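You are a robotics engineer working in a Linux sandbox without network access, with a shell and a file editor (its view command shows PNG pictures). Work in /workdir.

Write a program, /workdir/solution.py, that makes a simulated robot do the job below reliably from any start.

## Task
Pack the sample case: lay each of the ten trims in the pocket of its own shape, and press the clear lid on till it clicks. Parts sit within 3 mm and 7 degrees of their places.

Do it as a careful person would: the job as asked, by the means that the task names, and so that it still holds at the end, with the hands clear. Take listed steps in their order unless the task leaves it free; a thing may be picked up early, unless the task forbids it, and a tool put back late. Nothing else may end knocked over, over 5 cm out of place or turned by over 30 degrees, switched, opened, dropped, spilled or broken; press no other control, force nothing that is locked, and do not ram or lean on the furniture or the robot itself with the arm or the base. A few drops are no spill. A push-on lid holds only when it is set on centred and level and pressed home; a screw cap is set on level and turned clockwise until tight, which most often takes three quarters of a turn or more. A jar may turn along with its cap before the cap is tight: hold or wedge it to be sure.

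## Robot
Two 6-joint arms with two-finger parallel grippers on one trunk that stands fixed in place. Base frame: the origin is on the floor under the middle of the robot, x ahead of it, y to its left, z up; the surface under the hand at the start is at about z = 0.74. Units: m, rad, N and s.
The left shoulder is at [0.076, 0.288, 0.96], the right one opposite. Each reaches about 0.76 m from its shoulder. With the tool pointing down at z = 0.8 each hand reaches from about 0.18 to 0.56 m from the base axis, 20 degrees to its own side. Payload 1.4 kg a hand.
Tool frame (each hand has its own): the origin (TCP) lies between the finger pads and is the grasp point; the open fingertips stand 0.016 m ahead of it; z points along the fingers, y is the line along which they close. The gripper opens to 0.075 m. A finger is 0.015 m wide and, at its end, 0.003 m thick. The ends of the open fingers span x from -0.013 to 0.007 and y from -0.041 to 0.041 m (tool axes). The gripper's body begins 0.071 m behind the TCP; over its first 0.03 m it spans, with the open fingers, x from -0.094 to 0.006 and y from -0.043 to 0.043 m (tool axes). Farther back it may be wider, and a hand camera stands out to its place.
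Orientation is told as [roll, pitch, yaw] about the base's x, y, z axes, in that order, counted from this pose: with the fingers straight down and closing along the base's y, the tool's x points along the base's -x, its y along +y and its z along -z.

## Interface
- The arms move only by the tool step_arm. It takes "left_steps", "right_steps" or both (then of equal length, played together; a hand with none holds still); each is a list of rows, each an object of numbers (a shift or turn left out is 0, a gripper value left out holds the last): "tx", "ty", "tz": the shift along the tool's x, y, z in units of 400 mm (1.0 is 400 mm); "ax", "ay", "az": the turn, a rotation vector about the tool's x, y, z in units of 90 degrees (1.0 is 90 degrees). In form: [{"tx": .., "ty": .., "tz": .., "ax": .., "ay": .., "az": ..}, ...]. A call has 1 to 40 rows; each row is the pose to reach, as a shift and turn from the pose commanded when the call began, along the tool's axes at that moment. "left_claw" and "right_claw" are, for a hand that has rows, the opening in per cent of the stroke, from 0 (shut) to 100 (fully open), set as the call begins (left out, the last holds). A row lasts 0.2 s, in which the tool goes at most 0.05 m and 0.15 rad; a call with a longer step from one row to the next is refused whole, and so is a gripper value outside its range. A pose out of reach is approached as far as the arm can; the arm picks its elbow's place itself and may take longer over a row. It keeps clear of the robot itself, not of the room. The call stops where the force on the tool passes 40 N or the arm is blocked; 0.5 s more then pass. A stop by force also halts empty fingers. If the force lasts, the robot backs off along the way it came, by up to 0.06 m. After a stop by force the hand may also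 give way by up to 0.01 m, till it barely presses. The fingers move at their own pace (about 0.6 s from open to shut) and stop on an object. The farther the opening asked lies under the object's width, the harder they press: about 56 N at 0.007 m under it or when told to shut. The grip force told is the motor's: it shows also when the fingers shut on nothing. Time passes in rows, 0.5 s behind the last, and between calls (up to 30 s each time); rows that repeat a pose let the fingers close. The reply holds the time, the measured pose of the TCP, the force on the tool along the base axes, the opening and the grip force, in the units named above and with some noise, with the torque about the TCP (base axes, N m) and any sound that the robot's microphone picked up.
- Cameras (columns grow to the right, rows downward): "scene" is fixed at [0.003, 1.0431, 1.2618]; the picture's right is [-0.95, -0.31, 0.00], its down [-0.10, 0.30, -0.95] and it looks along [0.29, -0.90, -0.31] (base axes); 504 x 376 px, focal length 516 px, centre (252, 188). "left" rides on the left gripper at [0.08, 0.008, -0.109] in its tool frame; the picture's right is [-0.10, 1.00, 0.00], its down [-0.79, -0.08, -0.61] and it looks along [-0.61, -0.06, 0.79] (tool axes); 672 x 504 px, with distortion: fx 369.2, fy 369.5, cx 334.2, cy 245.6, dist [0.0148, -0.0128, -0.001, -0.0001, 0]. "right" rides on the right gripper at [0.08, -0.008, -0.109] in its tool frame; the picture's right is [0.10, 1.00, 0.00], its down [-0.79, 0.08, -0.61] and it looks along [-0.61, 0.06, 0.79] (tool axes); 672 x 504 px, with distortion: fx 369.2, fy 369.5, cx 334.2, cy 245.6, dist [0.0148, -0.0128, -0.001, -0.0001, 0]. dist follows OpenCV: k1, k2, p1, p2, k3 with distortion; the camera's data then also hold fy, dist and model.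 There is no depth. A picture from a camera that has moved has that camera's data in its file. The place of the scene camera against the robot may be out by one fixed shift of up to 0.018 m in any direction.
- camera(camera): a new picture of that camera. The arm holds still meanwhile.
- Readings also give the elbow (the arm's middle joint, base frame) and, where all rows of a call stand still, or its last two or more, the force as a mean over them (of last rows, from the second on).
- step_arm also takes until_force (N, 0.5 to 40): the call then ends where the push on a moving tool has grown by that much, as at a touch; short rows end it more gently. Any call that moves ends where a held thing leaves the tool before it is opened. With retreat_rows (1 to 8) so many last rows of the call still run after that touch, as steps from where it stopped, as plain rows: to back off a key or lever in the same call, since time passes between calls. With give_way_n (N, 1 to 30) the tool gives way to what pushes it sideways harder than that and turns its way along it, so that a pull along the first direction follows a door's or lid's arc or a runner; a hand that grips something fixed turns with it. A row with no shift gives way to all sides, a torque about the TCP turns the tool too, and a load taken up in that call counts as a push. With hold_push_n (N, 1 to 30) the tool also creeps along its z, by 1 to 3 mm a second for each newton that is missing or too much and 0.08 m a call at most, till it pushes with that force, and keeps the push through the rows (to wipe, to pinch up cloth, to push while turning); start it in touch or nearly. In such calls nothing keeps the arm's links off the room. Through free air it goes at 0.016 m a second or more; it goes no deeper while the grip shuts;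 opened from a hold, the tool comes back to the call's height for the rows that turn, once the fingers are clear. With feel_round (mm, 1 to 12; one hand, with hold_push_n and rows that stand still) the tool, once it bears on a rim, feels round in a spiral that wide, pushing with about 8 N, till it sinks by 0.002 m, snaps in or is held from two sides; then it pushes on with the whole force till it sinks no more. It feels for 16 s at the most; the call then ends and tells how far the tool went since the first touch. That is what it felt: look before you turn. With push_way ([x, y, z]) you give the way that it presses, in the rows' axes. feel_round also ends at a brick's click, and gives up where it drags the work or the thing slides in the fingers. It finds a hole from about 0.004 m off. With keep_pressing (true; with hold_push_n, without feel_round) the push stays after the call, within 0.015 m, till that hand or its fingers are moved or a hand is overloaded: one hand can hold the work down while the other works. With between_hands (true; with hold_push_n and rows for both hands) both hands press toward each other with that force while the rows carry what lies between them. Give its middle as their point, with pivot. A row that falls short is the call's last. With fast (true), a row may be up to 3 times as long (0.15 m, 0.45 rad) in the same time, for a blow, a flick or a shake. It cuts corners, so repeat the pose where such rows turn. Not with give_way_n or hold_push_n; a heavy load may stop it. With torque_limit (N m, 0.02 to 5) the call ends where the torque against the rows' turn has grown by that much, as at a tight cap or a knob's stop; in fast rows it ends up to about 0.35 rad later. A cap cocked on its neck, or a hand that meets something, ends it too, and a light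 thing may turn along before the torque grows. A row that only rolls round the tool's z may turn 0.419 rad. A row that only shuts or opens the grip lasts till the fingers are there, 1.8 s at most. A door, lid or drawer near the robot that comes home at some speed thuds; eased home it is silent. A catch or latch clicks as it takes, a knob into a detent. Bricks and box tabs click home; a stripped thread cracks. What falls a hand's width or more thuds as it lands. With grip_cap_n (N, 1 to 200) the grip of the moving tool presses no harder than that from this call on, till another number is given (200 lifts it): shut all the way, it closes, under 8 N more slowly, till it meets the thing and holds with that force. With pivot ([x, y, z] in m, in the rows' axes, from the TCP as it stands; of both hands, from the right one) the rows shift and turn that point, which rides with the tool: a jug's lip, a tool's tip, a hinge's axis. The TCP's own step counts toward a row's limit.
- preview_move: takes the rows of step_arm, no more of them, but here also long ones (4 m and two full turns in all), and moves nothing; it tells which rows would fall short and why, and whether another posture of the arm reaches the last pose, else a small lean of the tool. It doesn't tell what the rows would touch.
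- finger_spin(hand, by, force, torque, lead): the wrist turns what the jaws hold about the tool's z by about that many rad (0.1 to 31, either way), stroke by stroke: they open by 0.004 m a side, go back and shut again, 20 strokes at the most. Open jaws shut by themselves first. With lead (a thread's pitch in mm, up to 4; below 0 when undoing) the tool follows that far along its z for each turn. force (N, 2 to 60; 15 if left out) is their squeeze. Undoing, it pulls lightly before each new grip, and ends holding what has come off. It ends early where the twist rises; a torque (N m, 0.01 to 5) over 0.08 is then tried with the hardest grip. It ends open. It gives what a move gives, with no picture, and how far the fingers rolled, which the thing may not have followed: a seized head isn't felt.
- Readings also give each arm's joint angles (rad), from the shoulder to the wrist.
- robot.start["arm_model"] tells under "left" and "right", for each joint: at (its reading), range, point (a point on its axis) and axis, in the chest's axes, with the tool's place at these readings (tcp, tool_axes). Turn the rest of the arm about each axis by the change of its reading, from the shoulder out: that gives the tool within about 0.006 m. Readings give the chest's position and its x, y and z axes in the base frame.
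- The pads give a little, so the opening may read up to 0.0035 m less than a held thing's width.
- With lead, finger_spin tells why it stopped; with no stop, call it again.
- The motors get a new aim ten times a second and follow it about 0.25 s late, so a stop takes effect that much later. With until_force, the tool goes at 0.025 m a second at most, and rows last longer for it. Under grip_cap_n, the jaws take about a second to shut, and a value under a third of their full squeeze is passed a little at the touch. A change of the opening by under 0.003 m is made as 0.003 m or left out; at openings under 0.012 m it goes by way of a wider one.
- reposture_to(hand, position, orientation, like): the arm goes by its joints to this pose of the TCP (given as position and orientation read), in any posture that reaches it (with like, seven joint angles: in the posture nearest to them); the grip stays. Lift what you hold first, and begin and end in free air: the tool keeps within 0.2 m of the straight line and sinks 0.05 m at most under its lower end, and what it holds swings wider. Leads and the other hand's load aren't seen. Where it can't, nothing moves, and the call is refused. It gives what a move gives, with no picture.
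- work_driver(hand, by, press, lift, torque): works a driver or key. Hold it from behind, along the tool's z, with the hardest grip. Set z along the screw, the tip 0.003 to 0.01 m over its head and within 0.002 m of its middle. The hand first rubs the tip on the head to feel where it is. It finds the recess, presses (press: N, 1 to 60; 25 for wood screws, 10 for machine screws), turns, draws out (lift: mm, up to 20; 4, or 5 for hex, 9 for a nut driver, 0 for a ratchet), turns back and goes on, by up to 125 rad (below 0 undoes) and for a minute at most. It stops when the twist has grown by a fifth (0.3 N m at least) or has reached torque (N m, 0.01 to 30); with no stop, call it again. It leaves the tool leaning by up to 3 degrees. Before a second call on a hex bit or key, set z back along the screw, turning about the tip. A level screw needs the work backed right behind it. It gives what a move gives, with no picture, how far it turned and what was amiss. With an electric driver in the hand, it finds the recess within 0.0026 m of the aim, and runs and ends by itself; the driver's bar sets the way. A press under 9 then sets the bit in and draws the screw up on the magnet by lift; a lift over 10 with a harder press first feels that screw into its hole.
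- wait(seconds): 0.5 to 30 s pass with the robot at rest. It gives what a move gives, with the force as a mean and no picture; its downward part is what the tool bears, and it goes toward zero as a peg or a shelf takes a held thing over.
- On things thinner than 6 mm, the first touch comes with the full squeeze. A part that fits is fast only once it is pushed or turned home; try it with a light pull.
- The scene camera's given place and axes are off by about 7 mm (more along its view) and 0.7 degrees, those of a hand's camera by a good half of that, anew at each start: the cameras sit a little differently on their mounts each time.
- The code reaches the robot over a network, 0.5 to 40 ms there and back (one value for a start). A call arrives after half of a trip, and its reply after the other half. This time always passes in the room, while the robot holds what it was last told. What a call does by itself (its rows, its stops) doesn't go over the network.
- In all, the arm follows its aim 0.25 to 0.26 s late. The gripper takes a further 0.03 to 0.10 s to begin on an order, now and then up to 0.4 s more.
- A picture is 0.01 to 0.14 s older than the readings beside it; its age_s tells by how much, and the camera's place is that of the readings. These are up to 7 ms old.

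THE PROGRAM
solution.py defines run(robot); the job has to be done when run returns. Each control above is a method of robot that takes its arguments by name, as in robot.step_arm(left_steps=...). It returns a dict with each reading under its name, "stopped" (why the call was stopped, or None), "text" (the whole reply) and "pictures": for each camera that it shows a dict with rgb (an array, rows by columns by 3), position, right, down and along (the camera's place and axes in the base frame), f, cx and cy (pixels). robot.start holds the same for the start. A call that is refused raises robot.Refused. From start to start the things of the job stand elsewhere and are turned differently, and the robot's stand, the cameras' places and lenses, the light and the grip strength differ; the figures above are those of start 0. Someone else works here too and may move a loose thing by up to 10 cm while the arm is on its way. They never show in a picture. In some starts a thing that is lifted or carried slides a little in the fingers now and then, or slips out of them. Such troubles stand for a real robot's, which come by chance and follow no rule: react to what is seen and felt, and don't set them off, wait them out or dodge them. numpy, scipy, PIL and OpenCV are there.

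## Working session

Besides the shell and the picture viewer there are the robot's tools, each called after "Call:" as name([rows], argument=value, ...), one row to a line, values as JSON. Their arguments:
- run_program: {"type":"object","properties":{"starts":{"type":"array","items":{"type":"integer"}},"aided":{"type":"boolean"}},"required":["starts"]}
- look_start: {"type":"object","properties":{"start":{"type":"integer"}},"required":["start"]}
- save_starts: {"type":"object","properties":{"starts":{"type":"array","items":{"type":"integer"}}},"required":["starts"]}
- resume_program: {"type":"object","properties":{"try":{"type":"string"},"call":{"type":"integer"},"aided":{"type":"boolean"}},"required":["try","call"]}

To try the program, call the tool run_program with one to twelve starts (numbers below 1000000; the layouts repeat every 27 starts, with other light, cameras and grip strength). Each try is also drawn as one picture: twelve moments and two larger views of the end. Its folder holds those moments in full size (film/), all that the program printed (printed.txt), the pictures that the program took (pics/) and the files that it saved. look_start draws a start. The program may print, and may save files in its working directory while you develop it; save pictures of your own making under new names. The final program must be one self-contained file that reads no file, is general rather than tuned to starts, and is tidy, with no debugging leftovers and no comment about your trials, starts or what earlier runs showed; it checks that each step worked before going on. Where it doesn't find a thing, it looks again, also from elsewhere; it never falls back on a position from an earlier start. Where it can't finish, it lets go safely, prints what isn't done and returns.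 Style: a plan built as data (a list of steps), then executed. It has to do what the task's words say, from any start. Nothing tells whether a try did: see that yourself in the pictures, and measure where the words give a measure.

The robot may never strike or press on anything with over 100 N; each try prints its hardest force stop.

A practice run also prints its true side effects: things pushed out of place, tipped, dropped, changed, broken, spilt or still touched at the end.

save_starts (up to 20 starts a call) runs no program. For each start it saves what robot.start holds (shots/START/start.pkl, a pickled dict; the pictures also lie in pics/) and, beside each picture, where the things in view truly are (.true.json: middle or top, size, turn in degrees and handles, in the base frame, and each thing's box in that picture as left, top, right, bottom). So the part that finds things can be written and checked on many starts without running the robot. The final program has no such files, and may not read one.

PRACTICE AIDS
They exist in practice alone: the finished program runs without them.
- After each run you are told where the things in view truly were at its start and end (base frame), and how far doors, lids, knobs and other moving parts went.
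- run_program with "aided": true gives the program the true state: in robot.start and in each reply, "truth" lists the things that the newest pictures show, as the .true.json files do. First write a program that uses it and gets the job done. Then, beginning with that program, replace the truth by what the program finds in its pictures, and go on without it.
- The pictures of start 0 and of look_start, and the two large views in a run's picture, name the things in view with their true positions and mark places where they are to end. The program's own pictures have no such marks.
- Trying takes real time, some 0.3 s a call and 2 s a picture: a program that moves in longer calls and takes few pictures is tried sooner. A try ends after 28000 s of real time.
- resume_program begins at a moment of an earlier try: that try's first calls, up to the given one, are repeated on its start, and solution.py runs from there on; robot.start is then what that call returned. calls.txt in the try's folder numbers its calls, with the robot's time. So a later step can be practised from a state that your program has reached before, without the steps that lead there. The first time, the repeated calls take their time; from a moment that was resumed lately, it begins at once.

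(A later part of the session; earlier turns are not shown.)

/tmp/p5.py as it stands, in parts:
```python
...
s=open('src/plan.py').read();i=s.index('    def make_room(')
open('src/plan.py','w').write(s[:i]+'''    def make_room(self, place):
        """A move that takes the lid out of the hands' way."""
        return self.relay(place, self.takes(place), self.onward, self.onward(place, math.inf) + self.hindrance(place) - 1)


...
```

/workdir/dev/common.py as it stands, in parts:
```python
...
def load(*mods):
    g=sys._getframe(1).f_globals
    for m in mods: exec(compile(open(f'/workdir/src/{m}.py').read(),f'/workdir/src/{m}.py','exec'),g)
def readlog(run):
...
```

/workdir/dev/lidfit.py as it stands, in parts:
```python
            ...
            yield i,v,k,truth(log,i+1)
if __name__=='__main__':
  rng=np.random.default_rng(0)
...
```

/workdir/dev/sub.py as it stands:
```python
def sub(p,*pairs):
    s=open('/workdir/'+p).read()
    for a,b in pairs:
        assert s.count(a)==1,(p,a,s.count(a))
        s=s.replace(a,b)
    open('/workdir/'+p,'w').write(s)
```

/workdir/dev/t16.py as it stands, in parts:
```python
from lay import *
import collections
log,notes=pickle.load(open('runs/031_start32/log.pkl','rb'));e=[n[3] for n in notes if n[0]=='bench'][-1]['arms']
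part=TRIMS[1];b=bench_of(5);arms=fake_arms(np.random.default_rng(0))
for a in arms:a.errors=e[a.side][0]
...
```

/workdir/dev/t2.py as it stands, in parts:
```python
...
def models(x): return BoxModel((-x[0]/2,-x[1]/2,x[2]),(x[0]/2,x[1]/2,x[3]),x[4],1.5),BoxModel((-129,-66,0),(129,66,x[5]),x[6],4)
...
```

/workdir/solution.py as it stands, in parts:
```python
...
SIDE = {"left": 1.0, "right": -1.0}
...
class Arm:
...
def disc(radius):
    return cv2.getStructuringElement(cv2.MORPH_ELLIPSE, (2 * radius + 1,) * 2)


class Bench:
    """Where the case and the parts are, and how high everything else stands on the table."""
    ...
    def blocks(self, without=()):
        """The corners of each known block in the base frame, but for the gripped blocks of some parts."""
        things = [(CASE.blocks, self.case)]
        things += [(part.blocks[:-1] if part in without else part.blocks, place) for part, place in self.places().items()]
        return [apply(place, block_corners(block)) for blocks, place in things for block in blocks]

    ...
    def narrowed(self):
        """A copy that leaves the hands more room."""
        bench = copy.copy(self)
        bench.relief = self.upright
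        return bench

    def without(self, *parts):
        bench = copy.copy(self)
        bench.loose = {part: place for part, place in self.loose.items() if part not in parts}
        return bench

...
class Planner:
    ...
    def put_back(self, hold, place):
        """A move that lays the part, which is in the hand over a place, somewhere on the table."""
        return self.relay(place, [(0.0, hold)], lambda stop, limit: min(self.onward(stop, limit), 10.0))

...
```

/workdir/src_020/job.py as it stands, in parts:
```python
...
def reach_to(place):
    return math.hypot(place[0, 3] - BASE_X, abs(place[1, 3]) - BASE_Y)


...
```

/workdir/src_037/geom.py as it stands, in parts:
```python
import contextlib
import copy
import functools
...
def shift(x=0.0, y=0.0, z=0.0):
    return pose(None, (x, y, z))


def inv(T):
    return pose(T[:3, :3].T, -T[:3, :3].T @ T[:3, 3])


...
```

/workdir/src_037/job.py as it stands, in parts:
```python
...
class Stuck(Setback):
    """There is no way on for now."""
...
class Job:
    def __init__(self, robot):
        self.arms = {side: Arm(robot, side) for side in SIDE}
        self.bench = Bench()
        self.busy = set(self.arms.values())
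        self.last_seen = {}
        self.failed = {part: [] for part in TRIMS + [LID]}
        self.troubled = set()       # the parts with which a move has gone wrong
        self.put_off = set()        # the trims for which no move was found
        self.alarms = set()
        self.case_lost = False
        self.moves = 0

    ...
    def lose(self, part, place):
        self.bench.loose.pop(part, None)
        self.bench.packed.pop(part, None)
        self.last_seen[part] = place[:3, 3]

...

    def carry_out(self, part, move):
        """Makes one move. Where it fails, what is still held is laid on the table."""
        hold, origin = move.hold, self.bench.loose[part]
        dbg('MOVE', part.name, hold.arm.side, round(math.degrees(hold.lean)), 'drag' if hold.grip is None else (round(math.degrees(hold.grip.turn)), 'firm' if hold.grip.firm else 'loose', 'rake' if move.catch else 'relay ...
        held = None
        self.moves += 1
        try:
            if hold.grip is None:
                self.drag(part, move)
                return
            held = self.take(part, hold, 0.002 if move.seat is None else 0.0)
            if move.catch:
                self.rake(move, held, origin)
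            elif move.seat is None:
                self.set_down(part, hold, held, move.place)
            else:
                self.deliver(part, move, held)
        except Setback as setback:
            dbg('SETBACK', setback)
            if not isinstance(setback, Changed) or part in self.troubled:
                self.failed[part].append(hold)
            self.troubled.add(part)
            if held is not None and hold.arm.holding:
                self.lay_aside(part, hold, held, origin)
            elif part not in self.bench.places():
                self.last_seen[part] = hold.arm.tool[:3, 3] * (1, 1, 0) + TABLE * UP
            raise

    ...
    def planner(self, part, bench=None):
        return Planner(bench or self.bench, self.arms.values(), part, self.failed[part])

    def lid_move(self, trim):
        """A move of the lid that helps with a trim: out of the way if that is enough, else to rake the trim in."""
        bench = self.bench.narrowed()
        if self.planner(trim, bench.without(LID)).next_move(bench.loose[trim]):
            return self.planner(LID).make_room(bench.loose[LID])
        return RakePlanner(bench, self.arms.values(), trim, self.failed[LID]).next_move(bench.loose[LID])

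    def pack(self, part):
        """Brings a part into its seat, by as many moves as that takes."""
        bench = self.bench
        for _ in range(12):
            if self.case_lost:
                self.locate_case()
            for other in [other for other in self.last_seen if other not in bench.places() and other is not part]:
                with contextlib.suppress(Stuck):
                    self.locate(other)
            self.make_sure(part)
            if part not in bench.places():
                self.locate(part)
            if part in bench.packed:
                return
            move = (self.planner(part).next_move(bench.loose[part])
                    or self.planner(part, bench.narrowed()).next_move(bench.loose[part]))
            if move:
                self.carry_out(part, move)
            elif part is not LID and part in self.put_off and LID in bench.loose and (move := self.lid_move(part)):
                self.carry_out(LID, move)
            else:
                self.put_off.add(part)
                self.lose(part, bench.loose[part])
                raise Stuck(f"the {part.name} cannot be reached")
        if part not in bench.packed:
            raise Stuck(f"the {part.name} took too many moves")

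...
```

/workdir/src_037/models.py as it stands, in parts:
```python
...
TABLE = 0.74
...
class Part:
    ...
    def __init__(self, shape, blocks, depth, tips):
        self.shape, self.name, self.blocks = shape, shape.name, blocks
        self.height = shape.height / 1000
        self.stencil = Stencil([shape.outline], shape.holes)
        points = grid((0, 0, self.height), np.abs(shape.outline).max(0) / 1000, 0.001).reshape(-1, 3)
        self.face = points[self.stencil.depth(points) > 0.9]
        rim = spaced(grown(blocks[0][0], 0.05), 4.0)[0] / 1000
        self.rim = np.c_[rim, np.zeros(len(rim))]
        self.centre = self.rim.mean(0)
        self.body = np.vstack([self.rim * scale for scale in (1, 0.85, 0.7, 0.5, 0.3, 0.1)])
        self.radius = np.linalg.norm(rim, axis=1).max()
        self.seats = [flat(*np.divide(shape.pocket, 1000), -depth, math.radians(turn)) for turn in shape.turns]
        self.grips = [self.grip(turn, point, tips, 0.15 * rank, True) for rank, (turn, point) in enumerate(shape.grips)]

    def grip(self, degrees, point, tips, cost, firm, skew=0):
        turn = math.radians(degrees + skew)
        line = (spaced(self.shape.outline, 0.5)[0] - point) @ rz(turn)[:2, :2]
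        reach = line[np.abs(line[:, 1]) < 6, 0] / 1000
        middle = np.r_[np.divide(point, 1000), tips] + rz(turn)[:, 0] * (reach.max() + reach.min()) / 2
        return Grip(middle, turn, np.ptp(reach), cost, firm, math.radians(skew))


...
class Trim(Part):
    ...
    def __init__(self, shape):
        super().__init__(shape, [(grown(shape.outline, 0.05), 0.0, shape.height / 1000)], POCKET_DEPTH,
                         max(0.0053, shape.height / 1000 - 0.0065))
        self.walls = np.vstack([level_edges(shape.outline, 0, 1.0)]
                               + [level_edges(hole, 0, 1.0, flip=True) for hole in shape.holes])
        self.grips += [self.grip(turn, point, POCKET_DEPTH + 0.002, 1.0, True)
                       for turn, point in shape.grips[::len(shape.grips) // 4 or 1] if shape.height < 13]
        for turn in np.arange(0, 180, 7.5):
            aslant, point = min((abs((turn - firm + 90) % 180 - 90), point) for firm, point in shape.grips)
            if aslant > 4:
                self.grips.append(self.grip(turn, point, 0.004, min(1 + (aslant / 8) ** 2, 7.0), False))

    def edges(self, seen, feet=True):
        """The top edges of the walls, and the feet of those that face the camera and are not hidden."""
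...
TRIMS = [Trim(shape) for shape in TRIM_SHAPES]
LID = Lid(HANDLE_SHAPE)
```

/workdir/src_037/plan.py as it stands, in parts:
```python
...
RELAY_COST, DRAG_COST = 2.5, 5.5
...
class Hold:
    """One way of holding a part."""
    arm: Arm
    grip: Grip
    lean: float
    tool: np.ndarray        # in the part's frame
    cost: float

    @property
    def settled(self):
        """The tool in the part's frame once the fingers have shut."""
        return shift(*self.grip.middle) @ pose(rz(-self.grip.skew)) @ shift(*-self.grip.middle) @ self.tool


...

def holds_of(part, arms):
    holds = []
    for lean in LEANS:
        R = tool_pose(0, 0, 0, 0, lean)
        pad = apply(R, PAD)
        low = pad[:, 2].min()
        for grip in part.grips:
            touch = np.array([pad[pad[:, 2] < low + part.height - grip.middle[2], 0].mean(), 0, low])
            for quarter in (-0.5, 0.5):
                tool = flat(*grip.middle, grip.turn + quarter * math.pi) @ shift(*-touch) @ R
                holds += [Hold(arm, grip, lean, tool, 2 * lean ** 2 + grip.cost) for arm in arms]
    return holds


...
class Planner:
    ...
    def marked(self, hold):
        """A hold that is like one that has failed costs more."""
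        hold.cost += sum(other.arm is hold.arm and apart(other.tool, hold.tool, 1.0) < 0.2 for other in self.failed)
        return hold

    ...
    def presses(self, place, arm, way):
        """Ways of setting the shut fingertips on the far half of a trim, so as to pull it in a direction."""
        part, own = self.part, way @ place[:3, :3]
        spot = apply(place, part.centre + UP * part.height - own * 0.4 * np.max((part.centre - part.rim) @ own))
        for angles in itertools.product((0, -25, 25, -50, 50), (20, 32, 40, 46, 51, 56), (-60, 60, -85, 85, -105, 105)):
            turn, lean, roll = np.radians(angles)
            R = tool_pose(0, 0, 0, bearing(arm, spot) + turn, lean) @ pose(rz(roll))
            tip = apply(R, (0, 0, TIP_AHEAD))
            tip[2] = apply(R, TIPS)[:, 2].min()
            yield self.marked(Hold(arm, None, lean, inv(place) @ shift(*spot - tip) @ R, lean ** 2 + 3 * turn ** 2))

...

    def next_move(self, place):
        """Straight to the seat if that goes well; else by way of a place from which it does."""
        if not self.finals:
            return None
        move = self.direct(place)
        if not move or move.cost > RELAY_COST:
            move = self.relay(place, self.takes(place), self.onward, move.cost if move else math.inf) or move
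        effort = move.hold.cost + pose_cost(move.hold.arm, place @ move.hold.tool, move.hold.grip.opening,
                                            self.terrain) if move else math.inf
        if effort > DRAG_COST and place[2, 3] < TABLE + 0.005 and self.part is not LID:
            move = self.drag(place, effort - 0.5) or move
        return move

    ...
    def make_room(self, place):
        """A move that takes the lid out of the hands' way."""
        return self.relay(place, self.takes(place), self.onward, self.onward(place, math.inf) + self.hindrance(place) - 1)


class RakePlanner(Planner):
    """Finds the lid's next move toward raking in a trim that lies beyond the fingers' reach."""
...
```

```bash
cd /workdir && export PYTHONPATH=$PYTHONPATH:dev && python - <<'E'
from sub import sub
sub('src/geom.py',('import contextlib\n','import collections\nimport contextlib\n'))
sub('src/plan.py',
('''    arm: Arm
    grip: Grip
''','''    part: Part
    arm: Arm
    grip: Grip
'''),
('Hold(arm, grip, lean, tool, 2','Hold(part, arm, grip, lean, tool, 2'),
('''            yield self.marked(Hold(arm, None, lean, inv(place) @ shift(*spot - tip) @ R, lean ** 2 + 3 * turn ** 2))''',
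'''            tool = inv(place) @ shift(*spot - tip) @ R
            yield self.marked(Hold(part, arm, None, lean, tool, lean ** 2 + 3 * turn ** 2))'''),
('''    def next_move(self, place):''','''    def next_move(self, place, drags=False):'''),
('''        if effort > DRAG_COST and place[2, 3] < TABLE + 0.005 and self.part is not LID:''','''        if drags and effort > DRAG_COST and place[2, 3] < TABLE + 0.005:'''))
sub('src/models.py',
('''        self.radius = np.linalg.norm(rim, axis=1).max()
''','''        self.radius = np.linalg.norm(rim, axis=1).max()
        self.squat = self.height < self.radius * 0.85 and len(blocks) == 1      # so it does not topple when dragged
'''))
sub('src/job.py',
('''        self.put_off = set()        # the trims for which no move was found
''','''        self.put_off = collections.Counter()        # how often the fingers could not get at a trim
'''),
('''    def lid_move(self, trim):
        """A move of the lid that helps with a trim: out of the way if that is enough, else to rake the trim in."""
        bench = self.bench.narrowed()
        if self.planner(trim, bench.without(LID)).next_move(bench.loose[trim]):
            return self.planner(LID).make_room(bench.loose[LID])
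        return RakePlanner(bench, self.arms.values(), trim, self.failed[LID]).next_move(bench.loose[LID])
''','''    def own_move(self, part, drags):
        place = self.bench.loose[part]
        return self.planner(part).next_move(place, drags) or self.planner(part, self.bench.narrowed()).next_move(place, drags)

    def lid_move(self, trim):
        """A move of the lid that helps with a trim: out of the way if that is enough, else to rake the trim in."""
        bench = self.bench.narrowed()
        if self.planner(trim, bench.without(LID)).next_move(bench.loose[trim], trim.squat):
            return self.planner(LID).make_room(bench.loose[LID])
        return RakePlanner(bench, self.arms.values(), trim, self.failed[LID]).next_move(bench.loose[LID])

    def choose(self, part):
        """The next move toward packing a part. A trim that the fingers cannot get at is first put off, since others
        may be in the way; then the lid helps; and failing that, it is dragged even if it may topple."""
        move = self.own_move(part, drags=part.squat)
        if move or part is LID:
            return move
        self.put_off[part] += 1
        if self.put_off[part] == 1:
            return None
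        if self.put_off[part] < 8 and LID in self.bench.loose:
            move = self.lid_move(part)
        return move or self.own_move(part, drags=True)
'''),
('''            move = (self.planner(part).next_move(bench.loose[part])
                    or self.planner(part, bench.narrowed()).next_move(bench.loose[part]))
            if move:
                self.carry_out(part, move)
            elif part is not LID and part in self.put_off and LID in bench.loose and (move := self.lid_move(part)):
                self.carry_out(LID, move)
            else:
                self.put_off.add(part)
                self.lose(part, bench.loose[part])
                raise Stuck(f"the {part.name} cannot be reached")
''','''            move = self.choose(part)
            if not move:
                self.lose(part, bench.loose[part])
                raise Stuck(f"the {part.name} cannot be reached yet")
            self.carry_out(move)
'''),
('''    def carry_out(self, part, move):
        """Makes one move. Where it fails, what is still held is laid on the table."""
        hold, origin = move.hold, self.bench.loose[part]
''','''    def carry_out(self, move):
        """Makes one move. Where it fails, what is still held is laid on the table."""
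        hold, part = move.hold, move.hold.part
        origin = self.bench.loose[part]
'''))
E
dev/build.sh; python - <<'E'
import solution as s
print([(p.name,round(p.height/p.radius,2),p.squat) for p in s.TRIMS+[s.LID]])
E
cat dev/replan.py dev/rakeplan.py dev/mkresume.py
```

```text
built
[('strap buckle', np.float64(0.43), True), ('round ring', np.float64(0.58), True), ('wedge cord lock', np.float64(0.62), True), ('strap slider', np.float64(0.52), True), ('triangle ring', np.float64(0.5), True), ('oval cord lock', np.float64(0.82), True), ('strap hook', np.float64(0.36), True), ('half-round ring', np.float64(0.47), True), ('ladder lock', np.float64(0.41), True), ('bell cord end', np.float64(0.95), np.False_), ('lid', np.float64(0.33), False)]
# replan.py SRC RUN.. : plans all moves on the surveyed bench of a run
import sys
src=sys.argv.pop(1)
from common import *
for m in ('geom','shapes','view','models','find','arm','calib','bench','plan'): exec(open(f'/workdir/{src}/{m}.py').read())
def state(run):
    log,notes=pickle.load(open(f'runs/{run}/log.pkl','rb'));N=[n[3] for n in notes if n[0]=='bench'][-1]
    b=Bench();b.relief=N['relief'];b.upright=N.get('upright',N['relief']);b.relief,b.upright=(cv2.morphologyEx(r,cv2.MORPH_OPEN,disc(1)) for r in (b.relief,b.upright));b.case=N['case'];b.loose={p:N['loose'][p.name] for p in TRIMS+[LID] if p.name in N['loose']};b.corners=b.blocks()
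    arms=[]
    for s in SIDE:
        a=Arm.__new__(Arm);a.side=s;a.errors=N['arms'][s][0];arms.append(a)
    return b,arms
for run in sys.argv[1:]:
    b,arms=state(run);t0=time.time();out=[]
    for rnd in range(3):
        left=[pl for p,pl in b.loose.items() if p is not LID]
        if not left: break
        for p in sorted([p for p in b.loose if p is not LID],key=lambda p:reach_to(b.loose[p]))+[LID]:
            if p is LID and len(b.loose)>1: continue
            s=p.name[:3]+p.name.split()[-1][:1]+':'
            for k in range(12):
                m=Planner(b,arms,p).next_move(b.loose[p]) or Planner(b.narrowed(),arms,p).next_move(b.loose[p])
                if not m: s+='X';break
                g=m.hold.grip;s+='%s%d%s(%.0f)'%(m.hold.arm.side[0],round(np.degrees(m.hold.lean)),'D' if g is None else '' if g.firm else 'L',m.cost)
                if m.seat is not None: del b.loose[p];b.packed[p]=m.seat;break
                b.loose[p]=m.place if g else shift(*m.way)@b.loose[p]
            if k or 'X' in s or m.cost>2.5: out.append(s)
    print(run,*out,'%.0fs'%(time.time()-t0),flush=True)
import sys
runs=sys.argv[1:];sys.argv=[sys.argv[0],'src']
exec(open('dev/replan.py').read())
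for run in runs:
  for spot in ((.822,.082),(.80,-.17),(.80,.28)):
    b,arms=state(run);p=TRIMS[9 if spot[1]>0 else 6];b.packed={t:t.seats[0] for t in TRIMS if t is not p};b.loose={p:flat(*spot,.74,1.4),LID:b.loose[LID]};t0=time.time();b=b.narrowed();out=[]
    if np.all(np.abs(apply(inv(b.loose[LID]),b.loose[p][:3,3])[:2])<LID.HALF+.03):continue
    for k in range(4):
        pl=RakePlanner(b,arms,p);m=pl.next_move(b.loose[LID])
        if not m: out.append('X finals %d'%len(pl.finals));break
        out.append('%s%d g%d %s cost %.1f'%(m.hold.arm.side[0],round(np.degrees(m.hold.lean)),m.hold.grip.middle[0]*1e3,'rake %.2f'%np.linalg.norm(m.way) if m.catch else 'relay',m.cost))
        if m.catch: break
        b.loose[LID]=m.place
    print(run,spot,'r %.3f'%reach_to(b.loose[p]),out,'%.0fs'%(time.time()-t0),flush=True)
# mkresume.py RUN CALL : writes dev/x_state.py (survey replaced by the state of that try); build with ../dev/x_state.py
from common import *
import base64,zlib
load('geom','shapes','view','models')
run,call=sys.argv[1],int(sys.argv[2])
log,notes=pickle.load(open(f'runs/{run}/log.pkl','rb'))
ks=[n[3] for n in notes if n[0]=='bench'];k=dict(ks[0]);T=truth(log,call+1)
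C=tpose(T['sample case'],.761)
if apart(C,k['case'],1)>1.5: C=C@pose(rz(math.pi))
k['case']=C;k['loose']={};k['packed']=[]
for p in TRIMS+[LID]:
    P=tpose(T['sample case lid' if p is LID else p.name])
    if p is not LID and abs(P[2,3]-.756)<.001: k['packed'].append(p.name)
    else: k['loose'][p.name]=P
k={a:(b.tolist() if isinstance(b,np.ndarray) else b) for a,b in k.items()}
k['loose']={a:b.tolist() for a,b in k['loose'].items()};k['arms']={s:[x.tolist() for x in v] for s,v in k['arms'].items()}
blob=base64.b64encode(zlib.compress(json.dumps(k).encode())).decode()
open('dev/x_state.py','w').write(f'''

def _survey(self):
    import json, base64, zlib
    k = json.loads(zlib.decompress(base64.b64decode("{blob}")))
    b = self.bench; b.relief = np.array(k['relief'], np.float32); b.upright = np.array(k['upright'], np.float32); b.case = np.array(k['case'])
    for p in TRIMS + [LID]:
        if p.name in k['packed']: b.packed[p] = p.seats[0]
        else: b.loose[p] = np.array(k['loose'][p.name])
    for s, a in self.arms.items(): a.errors, a.eye, a.white = map(np.array, k['arms'][s])
    b.corners = b.blocks() + [np.array([(.3,-.3,.74),(.3,.3,.74),(.7,.25,.74),(.7,-.25,.74)])]
    keep('bench', relief=b.relief, case=b.case, loose={{p.name: T for p, T in b.loose.items()}}, arms={{s: (a.errors, a.eye, a.white) for s, a in self.arms.items()}})
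Job.survey = _survey
''')
print(len(k['packed']),list(k['loose']))
```

```bash
cd /workdir && export PYTHONPATH=$PYTHONPATH:dev && python - <<'E'
from sub import sub
sub('src/models.py',
('''        self.squat = self.height < self.radius * 0.85 and len(blocks) == 1      # so it does not topple when dragged
''',''),
('''                self.grips.append(self.grip(turn, point, 0.004, min(1 + (aslant / 8) ** 2, 7.0), False))
''','''                self.grips.append(self.grip(turn, point, 0.004, min(1 + (aslant / 8) ** 2, 7.0), False))
        self.squat = np.ptp(self.rim[:, :2], axis=0).min() > 1.6 * self.height      # so a drag does not topple it
'''))
sub('src/job.py',
('''        move = self.own_move(part, drags=part.squat)
''','''        move = self.own_move(part, drags=part is not LID and part.squat)
'''),
('''        return RakePlanner(bench, self.arms.values(), trim, self.failed[LID]).next_move(bench.loose[LID])
''','''        if reach_to(bench.loose[trim]) > 0.6:
            return RakePlanner(bench, self.arms.values(), trim, self.failed[LID]).next_move(bench.loose[LID])
        return None
'''))
E
cat > dev/replan.py <<'E'
# replan.py RUN.. : plans all moves on the surveyed bench of a run, as Job.choose would
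import sys
from common import *
for m in ('geom','shapes','view','models','find','arm','calib','bench','plan','motion','job'): exec(open(f'/workdir/src/{m}.py').read())
def state(run):
    log,notes=pickle.load(open(f'runs/{run}/log.pkl','rb'));N=[n[3] for n in notes if n[0]=='bench'][-1]
    b=Bench();b.relief=N['relief'];b.upright=N.get('upright',N['relief']);b.relief,b.upright=(cv2.morphologyEx(r,cv2.MORPH_OPEN,disc(1)) for r in (b.relief,b.upright));b.case=N['case'];b.loose={p:N['loose'][p.name] for p in TRIMS+[LID] if p.name in N['loose']};b.corners=b.blocks()
    j=Job.__new__(Job);j.bench=b;j.arms={};j.failed={p:[] for p in TRIMS+[LID]};j.put_off=collections.Counter()
    for s in SIDE:
        a=Arm.__new__(Arm);a.side=s;a.errors=N['arms'][s][0];j.arms[s]=a
    return j
def play(j):
    b=j.bench;out=[]
    for rnd in range(4):
        for p in sorted([p for p in b.loose if p is not LID],key=lambda p:reach_to(b.loose[p]))+[LID]:
            if p is LID and (len(b.loose)>1 or LID not in b.loose): continue
            s=p.name[:3]+p.name.split()[-1][:1]+':'
            for k in range(12):
                m=j.choose(p)
                if not m: s+='X';break
                g=m.hold.grip;q=m.hold.part;s+='%s%s%d%s(%.0f)'%('' if q is p else '<lid>',m.hold.arm.side[0],round(np.degrees(m.hold.lean)),'D' if g is None else 'R' if m.catch else '' if g.firm else 'L',m.cost)
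                if m.seat is not None: del b.loose[p];b.packed[p]=m.seat;break
                if m.catch:
                    b.loose[p]=shift(*m.way*.9)@b.loose[p];pb=j.planner(LID).put_back(m.hold,shift(*m.way)@m.place)
                    if pb: b.loose[LID]=pb.place
                    else: s+='back'
                else: b.loose[q]=m.place if g else shift(*m.way)@b.loose[q]
            if k or 'X' in s or m.cost>2.5: out.append(s)
    return out
if __name__=='__main__':
  for run in sys.argv[1:]:
    t0=time.time();print(run,*play(state(run)),'%.0fs'%(time.time()-t0),flush=True)
E
dev/build.sh; python -c "
import solution as s
print([(p.name,bool(p.squat)) for p in s.TRIMS])"; python dev/replan.py 037_start119 035_start92 035_start82 035_start94 033_start69
```

```text
built
[('strap buckle', True), ('round ring', True), ('wedge cord lock', True), ('strap slider', True), ('triangle ring', True), ('oval cord lock', False), ('strap hook', True), ('half-round ring', True), ('ladder lock', True), ('bell cord end', False)]Traceback (most recent call last):
  File "/workdir/dev/replan.py", line 32, in <module>
    t0=time.time();print(run,*play(state(run)),'%.0fs'%(time.time()-t0),flush=True)
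       ^^^^
NameError: name 'time' is not defined. Did you forget to import 'time'?
```

```bash
cd /workdir && export PYTHONPATH=$PYTHONPATH:dev && sed -i '1i import time' dev/common.py && (python dev/replan.py 037_start119 035_start92 035_start82 & python dev/replan.py 035_start94 033_start69 031_start42; wait)
```

```text
035_start94 wedl:r-18(3)r0(0) trir:r-12(3)r0(0) oval:l46L(12)l0(0) strh:r51(5)r0(0) lidl:r51L(8)r0(0) 31s
037_start119 ladl:r51L(7)r0(0) strs:l46D(3)l46D(3)l41L(7)r0(0) bele:X bele:<lid>l56R(3)l35(4)l20(1) lidl:r46(4)r10(0) 41s
033_start69 bele:l51L(17)l10(0) strh:r56D(4)r46D(3)r51(6)l20(1) lidl:l51(5)l10(0) 41s
035_start92 ladl:r51L(7)r0(0) strs:l46D(4)l46D(3)l40D(3)l41(5)r0(0) bele:X bele:<lid>l56R(3)l35(4)l20(1) lidl:r46(5)r0(0) 42s
035_start82 oval:l-18L(11)l0(0) bele:l41(4)l10(0) ladl:r46(6)r0(0) lidl:r56L(7)r20(1) 28s
031_start42 strs:l35(3) bele:X strh:r56D(4)r46D(3)r51L(8)l20(1) bele:l56D(4)l56D(3)l51L(13)l0(0) lidl:l51(5)l10(0) 54s
```

```bash
cd /workdir && export PYTHONPATH=$PYTHONPATH:dev && python - <<'E'
from sub import sub
sub('src/plan.py',
('''    def next_move(self, place, drags=False):''','''    def next_move(self, place):'''),
('''        if drags and effort > DRAG_COST and place[2, 3] < TABLE + 0.005:''','''        if effort > DRAG_COST and place[2, 3] < TABLE + 0.005 and self.part is not LID:'''),
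('''def holds_of(part, arms):''','''def is_safe(move):
    return move is not None and (move.hold.grip is not None or move.hold.part.squat)


def holds_of(part, arms):'''))
sub('src/job.py',
('''    def own_move(self, part, drags):
        place = self.bench.loose[part]
        return self.planner(part).next_move(place, drags) or self.planner(part, self.bench.narrowed()).next_move(place, drags)

''',''),
('''        if self.planner(trim, bench.without(LID)).next_move(bench.loose[trim], trim.squat):''',
'''        if is_safe(self.planner(trim, bench.without(LID)).next_move(bench.loose[trim])):'''),
('''        move = self.own_move(part, drags=part is not LID and part.squat)
        if move or part is LID:
            return move
        self.put_off[part] += 1
        if self.put_off[part] == 1:
            return None
        if self.put_off[part] < 8 and LID in self.bench.loose:
            move = self.lid_move(part)
        return move or self.own_move(part, drags=True)
''','''        bench, place = self.bench, self.bench.loose[part]
        move = self.planner(part).next_move(place) or self.planner(part, bench.narrowed()).next_move(place)
        if is_safe(move) or part is LID:
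            return move
        self.put_off[part] += 1
        if self.put_off[part] == 1:
            return None
        return self.put_off[part] < 8 and LID in bench.loose and self.lid_move(part) or move
'''))
E
dev/build.sh; (python dev/replan.py 037_start119 035_start82 034_start77 & python dev/replan.py 035_start94 033_start69 031_start42; wait)
```

```text
built
037_start119 ladl:r51L(7)r0(0) strs:l46D(3)l46D(3)l41L(7)r0(0) bele:X bele:<lid>l56R(3)l35(4)l20(1) lidl:r46(4)r10(0) 49s
035_start94 wedl:r-18(3)r0(0) trir:r-12(3)r0(0) oval:X strh:r51(5)r0(0) oval:<lid>r51L(8)l32D(1)l32D(1)l51(6)l0(0) 54s
035_start82 oval:X bele:l41(4)l10(0) ladl:r46(6)r0(0) oval:<lid>r56L(7)r20D(4)l-12(2) 39s
034_start77 strh:r51D(6)r51L(9)l-18(1) lidl:l46L(7)l-12(0) 20s
033_start69 bele:X strh:r56D(4)r46D(3)r51(6)l20(1) bele:l56D(5)<lid>l51R(5)l32D(3)l32D(2)l51L(8)l10(0) 86s
031_start42 strs:l35(3) bele:X strh:r56D(4)r46D(3)r51L(8)l20(1) bele:l56D(4)l56D(3)l46D(3)l46D(2)l40D(1)l35(3) lidl:l51(5)l10(0) 103s
```

Call:
run_program(starts=[146,173,200,123,121,109,131,114,112], aided=true)

```text
start 146: the program ran to its end; ended at 1089 s after 753 calls; force stops 0; side effects: button blue tipped; button blue was pushed out of place; picture: runs/038_start146/film.png
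truly, at the start (base frame, m): sample case middle [0.419, -0.008, 0.75], turned -89.0 degrees; strap buckle middle [0.554, 0.209, 0.746], turned 141.0 degrees; round ring middle [0.547, -0.255, 0.745], turned -117.0 degrees; wedge cord lock middle [0.42, -0.185, 0.746], turned -156.0 degrees; strap slider middle [0.709, 0.067, 0.745], turned 95.0 degrees; triangle ring middle [0.358, -0.2, 0.745], turned -74.0 degrees; oval cord lock middle [0.512, 0.327, 0.746], turned 109.0 degrees; strap hook middle [0.61, -0.21, 0.745], turned 152.0 degrees; half-round ring middle [0.346, 0.21, 0.745], turned -86.0 degrees; ladder lock middle [0.732, -0.222, 0.745], turned -24.0 degrees; bell cord end middle [0.754, 0.084, 0.747], turned 64.0 degrees; sample case lid middle [0.588, -0.014, 0.764], turned -87.0 degrees; toggle spring middle [0.38, 0.436, 0.753], turned -90.0 degrees; toggle spring middle [0.38, 0.472, 0.753], turned -90.0 degrees; toggle spring middle [0.38, 0.508, 0.753], turned -90.0 degrees; spring holder middle [0.38, 0.49, 0.744], turned -90.0 degrees
truly, at the end (base frame, m): sample case middle [0.419, -0.008, 0.75], turned -89.0 degrees; strap buckle middle [0.448, 0.094, 0.762], turned -89.0 degrees; round ring middle [0.45, 0.043, 0.761], turned 71.0 degrees; wedge cord lock middle [0.451, -0.007, 0.762], turned -89.0 degrees; strap slider middle [0.45, -0.057, 0.761], turned 91.0 degrees; triangle ring middle [0.453, -0.109, 0.761], turned -89.0 degrees; oval cord lock middle [0.386, 0.092, 0.762], turned 91.0 degrees; strap hook middle [0.385, 0.042, 0.761], turned -89.0 degrees; half-round ring middle [0.387, -0.008, 0.761], turned -90.0 degrees; ladder lock middle [0.388, -0.058, 0.761], turned -90.0 degrees; bell cord end middle [0.388, -0.109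, 0.763], turned -89.0 degrees; sample case lid middle [0.419, -0.008, 0.776], turned -89.0 degrees; rotor middle [0.358, -0.501, 0.747], turned -70.0 degrees; small thumb nut middle [0.358, -0.565, 0.747], turned -90.0 degrees; spring holder middle [0.38, 0.49, 0.744], turned -90.0 degrees; green toggle button middle [0.359, 0.366, 0.759], turned -102.0 degrees
lay the bell cord end in its pocket: the bell cord end cannot be reached yet
press the lid on: not every trim is in its pocket
press the lid on: the lid is not where it was
the case is packed and closed

start 173: the program ran to its end; ended at 1187 s after 813 calls; force stops 0; side effects: none; picture: runs/038_start173/film.png
truly, at the start (base frame, m): sample case middle [0.419, -0.008, 0.75], turned -89.0 degrees; strap buckle middle [0.554, 0.209, 0.746], turned 141.0 degrees; round ring middle [0.547, -0.255, 0.745], turned -117.0 degrees; wedge cord lock middle [0.42, -0.185, 0.746], turned -156.0 degrees; strap slider middle [0.709, 0.067, 0.745], turned 95.0 degrees; triangle ring middle [0.358, -0.2, 0.745], turned -74.0 degrees; oval cord lock middle [0.512, 0.327, 0.746], turned 109.0 degrees; strap hook middle [0.61, -0.21, 0.745], turned 152.0 degrees; half-round ring middle [0.346, 0.21, 0.745], turned -86.0 degrees; ladder lock middle [0.732, -0.222, 0.745], turned -24.0 degrees; bell cord end middle [0.754, 0.084, 0.747], turned 64.0 degrees; sample case lid middle [0.588, -0.014, 0.764], turned -87.0 degrees; red toggle button middle [0.376, 0.301, 0.759], turned -90.0 degrees; blue toggle button middle [0.424, 0.301, 0.759], turned -90.0 degrees; drum hood middle [0.385, -0.337, 0.75], turned -90.0 degrees; button holder middle [0.4, 0.325, 0.745], turned -90.0 degrees
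truly, at the end (base frame, m): sample case middle [0.419, -0.008, 0.75], turned -89.0 degrees; strap buckle middle [0.448, 0.092, 0.762], turned -89.0 degrees; round ring middle [0.448, 0.042, 0.761], turned 79.0 degrees; wedge cord lock middle [0.45, -0.009, 0.762], turned -91.0 degrees; strap slider middle [0.449, -0.057, 0.761], turned 91.0 degrees; triangle ring middle [0.451, -0.109, 0.761], turned -89.0 degrees; oval cord lock middle [0.386, 0.091, 0.762], turned 91.0 degrees; strap hook middle [0.386, 0.042, 0.761], turned -89.0 degrees; half-round ring middle [0.388, -0.008, 0.761], turned -89.0 degrees; ladder lock middle [0.389, -0.059, 0.761], turned -89.0 degrees; bell cord end middle [0.39, -0.109, 0.763], turned -90.0 degrees; sample case lid middle [0.419, -0.008, 0.776], turned -89.0 degrees; toggle spring middle [0.38, 0.508, 0.753], turned -90.0 degrees; toggle spring middle [0.38, 0.472, 0.753], turned -90.0 degrees; toggle spring middle [0.38, 0.544, 0.753], turned -90.0 degrees; rotor middle [0.358, -0.501, 0.747], turned -70.0 degrees
lay the strap hook in its pocket: the strap hook is not where it was
lay the strap slider in its pocket: the strap slider did not follow the fingertips
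lay the bell cord end in its pocket: the bell cord end cannot be reached yet
press the lid on: not every trim is in its pocket
the case is packed and closed

start 200: the program ran to its end; ended at 1262 s after 865 calls; force stops 0; side effects: none; picture: runs/038_start200/film.png
truly, at the start (base frame, m): sample case middle [0.419, -0.008, 0.75], turned -89.0 degrees; strap buckle middle [0.554, 0.209, 0.746], turned 141.0 degrees; round ring middle [0.547, -0.255, 0.745], turned -117.0 degrees; wedge cord lock middle [0.42, -0.185, 0.746], turned -156.0 degrees; strap slider middle [0.709, 0.067, 0.745], turned 95.0 degrees; triangle ring middle [0.358, -0.2, 0.745], turned -74.0 degrees; oval cord lock middle [0.512, 0.327, 0.746], turned 109.0 degrees; strap hook middle [0.61, -0.21, 0.745], turned 152.0 degrees; half-round ring middle [0.346, 0.21, 0.745], turned -86.0 degrees; ladder lock middle [0.732, -0.222, 0.745], turned -24.0 degrees; bell cord end middle [0.754, 0.084, 0.747], turned 64.0 degrees; sample case lid middle [0.588, -0.014, 0.764], turned -87.0 degrees; drum hood middle [0.385, -0.337, 0.75], turned -90.0 degrees; red toggle button middle [0.376, 0.301, 0.759], turned -90.0 degrees; blue toggle button middle [0.424, 0.301, 0.759], turned -90.0 degrees; baffle ring middle [0.48, -0.36, 0.749], turned -90.0 degrees
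truly, at the end (base frame, m): sample case middle [0.419, -0.009, 0.75], turned -89.0 degrees; strap buckle middle [0.448, 0.091, 0.762], turned -89.0 degrees; round ring middle [0.449, 0.043, 0.761], turned -64.0 degrees; wedge cord lock middle [0.449, -0.009, 0.762], turned -89.0 degrees; strap slider middle [0.451, -0.059, 0.761], turned 91.0 degrees; triangle ring middle [0.454, -0.107, 0.761], turned -89.0 degrees; oval cord lock middle [0.386, 0.091, 0.762], turned 91.0 degrees; strap hook middle [0.388, 0.041, 0.761], turned -90.0 degrees; half-round ring middle [0.388, -0.008, 0.761], turned -89.0 degrees; ladder lock middle [0.389, -0.059, 0.761], turned -89.0 degrees; bell cord end middle [0.388, -0.109, 0.763], turned -89.0 degrees; sample case lid middle [0.419, -0.009, 0.776], turned -89.0 degrees; toggle spring middle [0.38, 0.508, 0.753], turned -90.0 degrees; toggle spring middle [0.38, 0.472, 0.753], turned -90.0 degrees; rotor middle [0.358, -0.501, 0.747], turned -70.0 degrees; small thumb nut middle [0.358, -0.565, 0.747], turned -90.0 degrees
lay the strap buckle in its pocket: the strap buckle is not where it was
lay the strap slider in its pocket: the strap slider did not follow the fingertips
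lay the strap slider in its pocket: the strap slider did not follow the fingertips
lay the bell cord end in its pocket: the bell cord end cannot be reached yet
press the lid on: not every trim is in its pocket
the case is packed and closed

start 123: the program ran to its end; ended at 1547 s after 1008 calls; force stops 0; side effects: none; picture: runs/038_start123/film.png
truly, at the start (base frame, m): sample case middle [0.398, 0.124, 0.75], turned -95.0 degrees; strap buckle middle [0.401, 0.341, 0.746], turned 8.0 degrees; round ring middle [0.279, 0.256, 0.745], turned 9.0 degrees; wedge cord lock middle [0.548, -0.092, 0.746], turned -177.0 degrees; strap slider middle [0.593, 0.356, 0.745], turned 33.0 degrees; triangle ring middle [0.312, -0.061, 0.745], turned -132.0 degrees; oval cord lock middle [0.486, 0.316, 0.746], turned 60.0 degrees; strap hook middle [0.71, -0.048, 0.745], turned 163.0 degrees; half-round ring middle [0.479, 0.468, 0.745], turned 161.0 degrees; ladder lock middle [0.404, -0.061, 0.745], turned -79.0 degrees; bell cord end middle [0.716, 0.39, 0.747], turned -85.0 degrees; sample case lid middle [0.682, 0.13, 0.764], turned 14.0 degrees; drum hood middle [0.335, -0.187, 0.75], turned -90.0 degrees; baffle ring middle [0.43, -0.21, 0.749], turned -90.0 degrees; floor disc middle [0.302, -0.273, 0.745], turned -90.0 degrees; red toggle button middle [0.326, 0.451, 0.759], turned -90.0 degrees
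truly, at the end (base frame, m): sample case middle [0.398, 0.124, 0.75], turned -95.0 degrees; strap buckle middle [0.436, 0.222, 0.762], turned -94.0 degrees; round ring middle [0.432, 0.17, 0.761], turned 26.0 degrees; wedge cord lock middle [0.428, 0.122, 0.762], turned -95.0 degrees; strap slider middle [0.423, 0.072, 0.761], turned -95.0 degrees; triangle ring middle [0.421, 0.02, 0.761], turned -95.0 degrees; oval cord lock middle [0.375, 0.227, 0.762], turned 85.0 degrees; strap hook middle [0.372, 0.178, 0.761], turned -96.0 degrees; half-round ring middle [0.367, 0.127, 0.761], turned -95.0 degrees; ladder lock middle [0.362, 0.077, 0.761], turned -95.0 degrees; bell cord end middle [0.358, 0.027, 0.763], turned -95.0 degrees; sample case lid middle [0.398, 0.124, 0.776], turned 85.0 degrees; red toggle button middle [0.326, 0.451, 0.759], turned -90.0 degrees; yellow toggle button middle [0.374, 0.499, 0.759], turned -90.0 degrees; blue toggle button middle [0.374, 0.451, 0.759], turned -90.0 degrees; catch cup middle [0.33, -0.6, 0.758], turned -90.0 degrees
lay the wedge cord lock in its pocket: the wedge cord lock does not go into its seat
lay the bell cord end in its pocket: the bell cord end cannot be reached yet
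lay the strap hook in its pocket: the strap hook did not follow the fingertips
lay the strap hook in its pocket: the strap hook did not follow the fingertips
lay the strap hook in its pocket: the strap hook did not follow the fingertips
lay the strap hook in its pocket: the strap hook did not follow the fingertips
press the lid on: not every trim is in its pocket
lay the bell cord end in its pocket: the bell cord end has moved
lay the bell cord end in its pocket: the bell cord end did not follow the fingertips
lay the strap hook in its pocket: the strap hook did not follow the fingertips
the case is packed and closed

start 121: the program ran to its end; ended at 967 s after 677 calls; force stops 0; side effects: none; picture: runs/038_start121/film.png
truly, at the start (base frame, m): sample case middle [0.363, -0.091, 0.75], turned -93.0 degrees; strap buckle middle [0.479, 0.181, 0.746], turned -107.0 degrees; round ring middle [0.58, -0.282, 0.745], turned -74.0 degrees; wedge cord lock middle [0.263, -0.302, 0.746], turned 134.0 degrees; strap slider middle [0.436, -0.264, 0.745], turned -169.0 degrees; triangle ring middle [0.466, -0.317, 0.745], turned 152.0 degrees; oval cord lock middle [0.606, 0.194, 0.746], turned -95.0 degrees; strap hook middle [0.702, -0.203, 0.745], turned -56.0 degrees; half-round ring middle [0.503, -0.076, 0.745], turned 12.0 degrees; ladder lock middle [0.591, -0.212, 0.745], turned -49.0 degrees; bell cord end middle [0.321, 0.14, 0.747], turned -6.0 degrees; sample case lid middle [0.668, -0.004, 0.764], turned 98.0 degrees; drum hood middle [0.335, -0.387, 0.75], turned -90.0 degrees; baffle ring middle [0.43, -0.41, 0.749], turned -90.0 degrees; floor disc middle [0.302, -0.473, 0.745], turned -90.0 degrees; separator drum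 middle [0.521, -0.408, 0.776], turned -140.0 degrees
truly, at the end (base frame, m): sample case middle [0.363, -0.091, 0.75], turned -93.0 degrees; strap buckle middle [0.397, 0.007, 0.762], turned -93.0 degrees; round ring middle [0.397, -0.042, 0.761], turned -84.0 degrees; wedge cord lock middle [0.393, -0.092, 0.762], turned -92.0 degrees; strap slider middle [0.391, -0.141, 0.761], turned -93.0 degrees; triangle ring middle [0.391, -0.192, 0.761], turned -93.0 degrees; oval cord lock middle [0.336, 0.009, 0.762], turned -92.0 degrees; strap hook middle [0.335, -0.039, 0.761], turned -93.0 degrees; half-round ring middle [0.332, -0.089, 0.761], turned -92.0 degrees; ladder lock middle [0.331, -0.14, 0.761], turned -92.0 degrees; bell cord end middle [0.327, -0.189, 0.763], turned -93.0 degrees; sample case lid middle [0.363, -0.091, 0.776], turned -93.0 degrees; rotor middle [0.308, -0.551, 0.747], turned -70.0 degrees; spring holder middle [0.33, 0.44, 0.744], turned -90.0 degrees; small thumb nut middle [0.308, -0.615, 0.747], turned -90.0 degrees; drum hood middle [0.335, -0.387, 0.75], turned -90.0 degrees
lay the oval cord lock in its pocket: the oval cord lock cannot be reached yet
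press the lid on: not every trim is in its pocket
the case is packed and closed

start 109: the program ran to its end; ended at 955 s after 646 calls; force stops 0; side effects: none; picture: runs/038_start109/film.png
truly, at the start (base frame, m): sample case middle [0.377, 0.015, 0.75], turned -91.0 degrees; strap buckle middle [0.504, 0.153, 0.746], turned -158.0 degrees; round ring middle [0.321, -0.2, 0.745], turned -160.0 degrees; wedge cord lock middle [0.466, -0.182, 0.746], turned 111.0 degrees; strap slider middle [0.488, -0.002, 0.745], turned -109.0 degrees; triangle ring middle [0.251, -0.181, 0.745], turned 138.0 degrees; oval cord lock middle [0.245, 0.142, 0.746], turned 122.0 degrees; strap hook middle [0.514, -0.102, 0.745], turned -114.0 degrees; half-round ring middle [0.644, 0.193, 0.745], turned -92.0 degrees; ladder lock middle [0.683, -0.275, 0.745], turned -7.0 degrees; bell cord end middle [0.569, 0.261, 0.747], turned -81.0 degrees; sample case lid middle [0.706, -0.069, 0.764], turned 62.0 degrees; drum hood middle [0.335, -0.337, 0.75], turned -90.0 degrees; baffle ring middle [0.43, -0.36, 0.749], turned -90.0 degrees; separator drum middle [0.521, -0.358, 0.776], turned -140.0 degrees; red toggle button middle [0.326, 0.301, 0.759], turned -90.0 degrees
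truly, at the end (base frame, m): sample case middle [0.376, 0.015, 0.75], turned -91.0 degrees; strap buckle middle [0.408, 0.114, 0.762], turned -91.0 degrees; round ring middle [0.408, 0.064, 0.761], turned 41.0 degrees; wedge cord lock middle [0.407, 0.014, 0.762], turned -92.0 degrees; strap slider middle [0.406, -0.037, 0.761], turned -91.0 degrees; triangle ring middle [0.407, -0.086, 0.761], turned -91.0 degrees; oval cord lock middle [0.348, 0.116, 0.762], turned 89.0 degrees; strap hook middle [0.346, 0.066, 0.761], turned -91.0 degrees; half-round ring middle [0.347, 0.015, 0.761], turned -91.0 degrees; ladder lock middle [0.345, -0.035, 0.761], turned -91.0 degrees; bell cord end middle [0.343, -0.084, 0.763], turned -92.0 degrees; sample case lid middle [0.376, 0.015, 0.776], turned 89.0 degrees; spring holder middle [0.33, 0.49, 0.744], turned -90.0 degrees; small thumb nut middle [0.308, -0.565, 0.747], turned -90.0 degrees; green toggle button middle [0.326, 0.349, 0.759], turned -90.0 degrees; yellow toggle button middle [0.374, 0.349, 0.759], turned -90.0 degrees
lay the oval cord lock in its pocket: the oval cord lock cannot be reached yet
lay the ladder lock in its pocket: the lid is not where it was
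press the lid on: not every trim is in its pocket
the case is packed and closed

start 131: the program ran to its end; ended at 854 s after 608 calls; force stops 0; side effects: none; picture: runs/038_start131/film.png
truly, at the start (base frame, m): sample case middle [0.424, 0.083, 0.75], turned -88.0 degrees; strap buckle middle [0.49, 0.338, 0.746], turned -92.0 degrees; round ring middle [0.529, -0.102, 0.745], turned -150.0 degrees; wedge cord lock middle [0.412, -0.112, 0.746], turned 8.0 degrees; strap slider middle [0.572, 0.321, 0.745], turned -162.0 degrees; triangle ring middle [0.328, -0.106, 0.745], turned -166.0 degrees; oval cord lock middle [0.507, 0.253, 0.746], turned -175.0 degrees; strap hook middle [0.707, -0.167, 0.745], turned -44.0 degrees; half-round ring middle [0.559, 0.152, 0.745], turned 9.0 degrees; ladder lock middle [0.548, -0.011, 0.745], turned -65.0 degrees; bell cord end middle [0.373, 0.311, 0.747], turned -104.0 degrees; sample case lid middle [0.678, 0.096, 0.764], turned 85.0 degrees; drum hood middle [0.385, -0.237, 0.75], turned -90.0 degrees; red toggle button middle [0.376, 0.401, 0.759], turned -90.0 degrees; blue toggle button middle [0.424, 0.401, 0.759], turned -90.0 degrees; button holder middle [0.4, 0.425, 0.745], turned -90.0 degrees
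truly, at the end (base frame, m): sample case middle [0.424, 0.083, 0.75], turned -88.0 degrees; strap buckle middle [0.451, 0.184, 0.762], turned -88.0 degrees; round ring middle [0.453, 0.134, 0.761], turned -44.0 degrees; wedge cord lock middle [0.455, 0.085, 0.762], turned -88.0 degrees; strap slider middle [0.456, 0.034, 0.761], turned 92.0 degrees; triangle ring middle [0.459, -0.017, 0.761], turned -88.0 degrees; oval cord lock middle [0.39, 0.182, 0.762], turned 91.0 degrees; strap hook middle [0.392, 0.131, 0.761], turned -88.0 degrees; half-round ring middle [0.393, 0.083, 0.761], turned -87.0 degrees; ladder lock middle [0.395, 0.031, 0.761], turned -89.0 degrees; bell cord end middle [0.395, -0.017, 0.763], turned -88.0 degrees; sample case lid middle [0.424, 0.083, 0.776], turned 92.0 degrees; small thumb nut middle [0.358, -0.465, 0.747], turned -90.0 degrees; green toggle button middle [0.376, 0.449, 0.759], turned -90.0 degrees; red toggle button middle [0.376, 0.401, 0.759], turned -90.0 degrees; rotor middle [0.358, -0.401, 0.747], turned -70.0 degrees
lay the oval cord lock in its pocket: stopped in row 4 (left hand): the held thing left the tool; the commanded pose is now the measured one
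lay the ladder lock in its pocket: the ladder lock is not where it was
press the lid on: the lid is not where it was
the case is packed and closed

start 114: the program ran to its end; ended at 856 s after 621 calls; force stops 0; side effects: none; picture: runs/038_start114/film.png
truly, at the start (base frame, m): sample case middle [0.256, 0.121, 0.75], turned 91.0 degrees; strap buckle middle [0.459, 0.314, 0.746], turned 2.0 degrees; round ring middle [0.337, -0.059, 0.745], turned -79.0 degrees; wedge cord lock middle [0.502, -0.169, 0.746], turned 24.0 degrees; strap slider middle [0.342, 0.294, 0.745], turned -117.0 degrees; triangle ring middle [0.267, -0.073, 0.745], turned -77.0 degrees; oval cord lock middle [0.395, 0.286, 0.746], turned -168.0 degrees; strap hook middle [0.47, -0.077, 0.745], turned 44.0 degrees; half-round ring middle [0.618, -0.006, 0.745], turned -31.0 degrees; ladder lock middle [0.621, -0.112, 0.745], turned -149.0 degrees; bell cord end middle [0.386, 0.2, 0.747], turned -18.0 degrees; sample case lid middle [0.494, 0.114, 0.764], turned -90.0 degrees; small thumb nut middle [0.258, -0.465, 0.747], turned -90.0 degrees; rotor middle [0.258, -0.401, 0.747], turned -70.0 degrees; separator base middle [0.395, -0.455, 0.779], turned -90.0 degrees; floor disc middle [0.252, -0.323, 0.745], turned -90.0 degrees
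truly, at the end (base frame, m): sample case middle [0.256, 0.122, 0.75], turned 91.0 degrees; strap buckle middle [0.226, 0.02, 0.762], turned 91.0 degrees; round ring middle [0.225, 0.071, 0.761], turned -160.0 degrees; wedge cord lock middle [0.225, 0.12, 0.762], turned 91.0 degrees; strap slider middle [0.224, 0.172, 0.761], turned -89.0 degrees; triangle ring middle [0.221, 0.221, 0.761], turned 91.0 degrees; oval cord lock middle [0.288, 0.023, 0.762], turned 86.0 degrees; strap hook middle [0.289, 0.072, 0.761], turned 91.0 degrees; half-round ring middle [0.288, 0.121, 0.761], turned 91.0 degrees; ladder lock middle [0.284, 0.173, 0.761], turned 91.0 degrees; bell cord end middle [0.286, 0.222, 0.763], turned 91.0 degrees; sample case lid middle [0.256, 0.122, 0.776], turned -89.0 degrees; green toggle button middle [0.276, 0.449, 0.759], turned -90.0 degrees; yellow toggle button middle [0.324, 0.449, 0.759], turned -90.0 degrees; red toggle button middle [0.276, 0.401, 0.759], turned -90.0 degrees; blue toggle button middle [0.324, 0.401, 0.759], turned -90.0 degrees
the case is packed and closed

start 112: the program ran to its end; ended at 889 s after 638 calls; force stops 0; side effects: none; picture: runs/038_start112/film.png
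truly, at the start (base frame, m): sample case middle [0.356, 0.076, 0.75], turned -76.0 degrees; strap buckle middle [0.324, 0.28, 0.746], turned -158.0 degrees; round ring middle [0.36, -0.168, 0.745], turned -90.0 degrees; wedge cord lock middle [0.67, 0.014, 0.746], turned 155.0 degrees; strap slider middle [0.519, 0.148, 0.745], turned -73.0 degrees; triangle ring middle [0.457, -0.117, 0.745], turned 91.0 degrees; oval cord lock middle [0.26, 0.311, 0.746], turned 102.0 degrees; strap hook middle [0.31, -0.167, 0.745], turned -179.0 degrees; half-round ring middle [0.578, 0.222, 0.745], turned 172.0 degrees; ladder lock middle [0.631, -0.198, 0.745], turned 79.0 degrees; bell cord end middle [0.571, 0.128, 0.747], turned -115.0 degrees; sample case lid middle [0.559, -0.031, 0.764], turned -90.0 degrees; drum hood middle [0.335, -0.287, 0.75], turned -90.0 degrees; red toggle button middle [0.326, 0.351, 0.759], turned -90.0 degrees; blue toggle button middle [0.374, 0.351, 0.759], turned -90.0 degrees; baffle ring middle [0.43, -0.31, 0.749], turned -90.0 degrees
truly, at the end (base frame, m): sample case middle [0.356, 0.076, 0.75], turned -76.0 degrees; strap buckle middle [0.363, 0.18, 0.762], turned -76.0 degrees; round ring middle [0.375, 0.133, 0.761], turned 117.0 degrees; wedge cord lock middle [0.387, 0.083, 0.762], turned -76.0 degrees; strap slider middle [0.398, 0.035, 0.761], turned -76.0 degrees; triangle ring middle [0.412, -0.013, 0.761], turned -76.0 degrees; oval cord lock middle [0.301, 0.166, 0.762], turned 103.0 degrees; strap hook middle [0.313, 0.116, 0.761], turned -76.0 degrees; half-round ring middle [0.325, 0.069, 0.761], turned -75.0 degrees; ladder lock middle [0.338, 0.02, 0.761], turned -76.0 degrees; sample case lid middle [0.356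, 0.076, 0.776], turned -76.0 degrees; toggle spring middle [0.33, 0.522, 0.753], turned -90.0 degrees; toggle spring middle [0.33, 0.486, 0.753], turned -90.0 degrees; small thumb nut middle [0.308, -0.515, 0.747], turned -90.0 degrees; toggle spring middle [0.33, 0.558, 0.753], turned -90.0 degrees; spring holder middle [0.33, 0.54, 0.744], turned -90.0 degrees
the case is packed and closed
```

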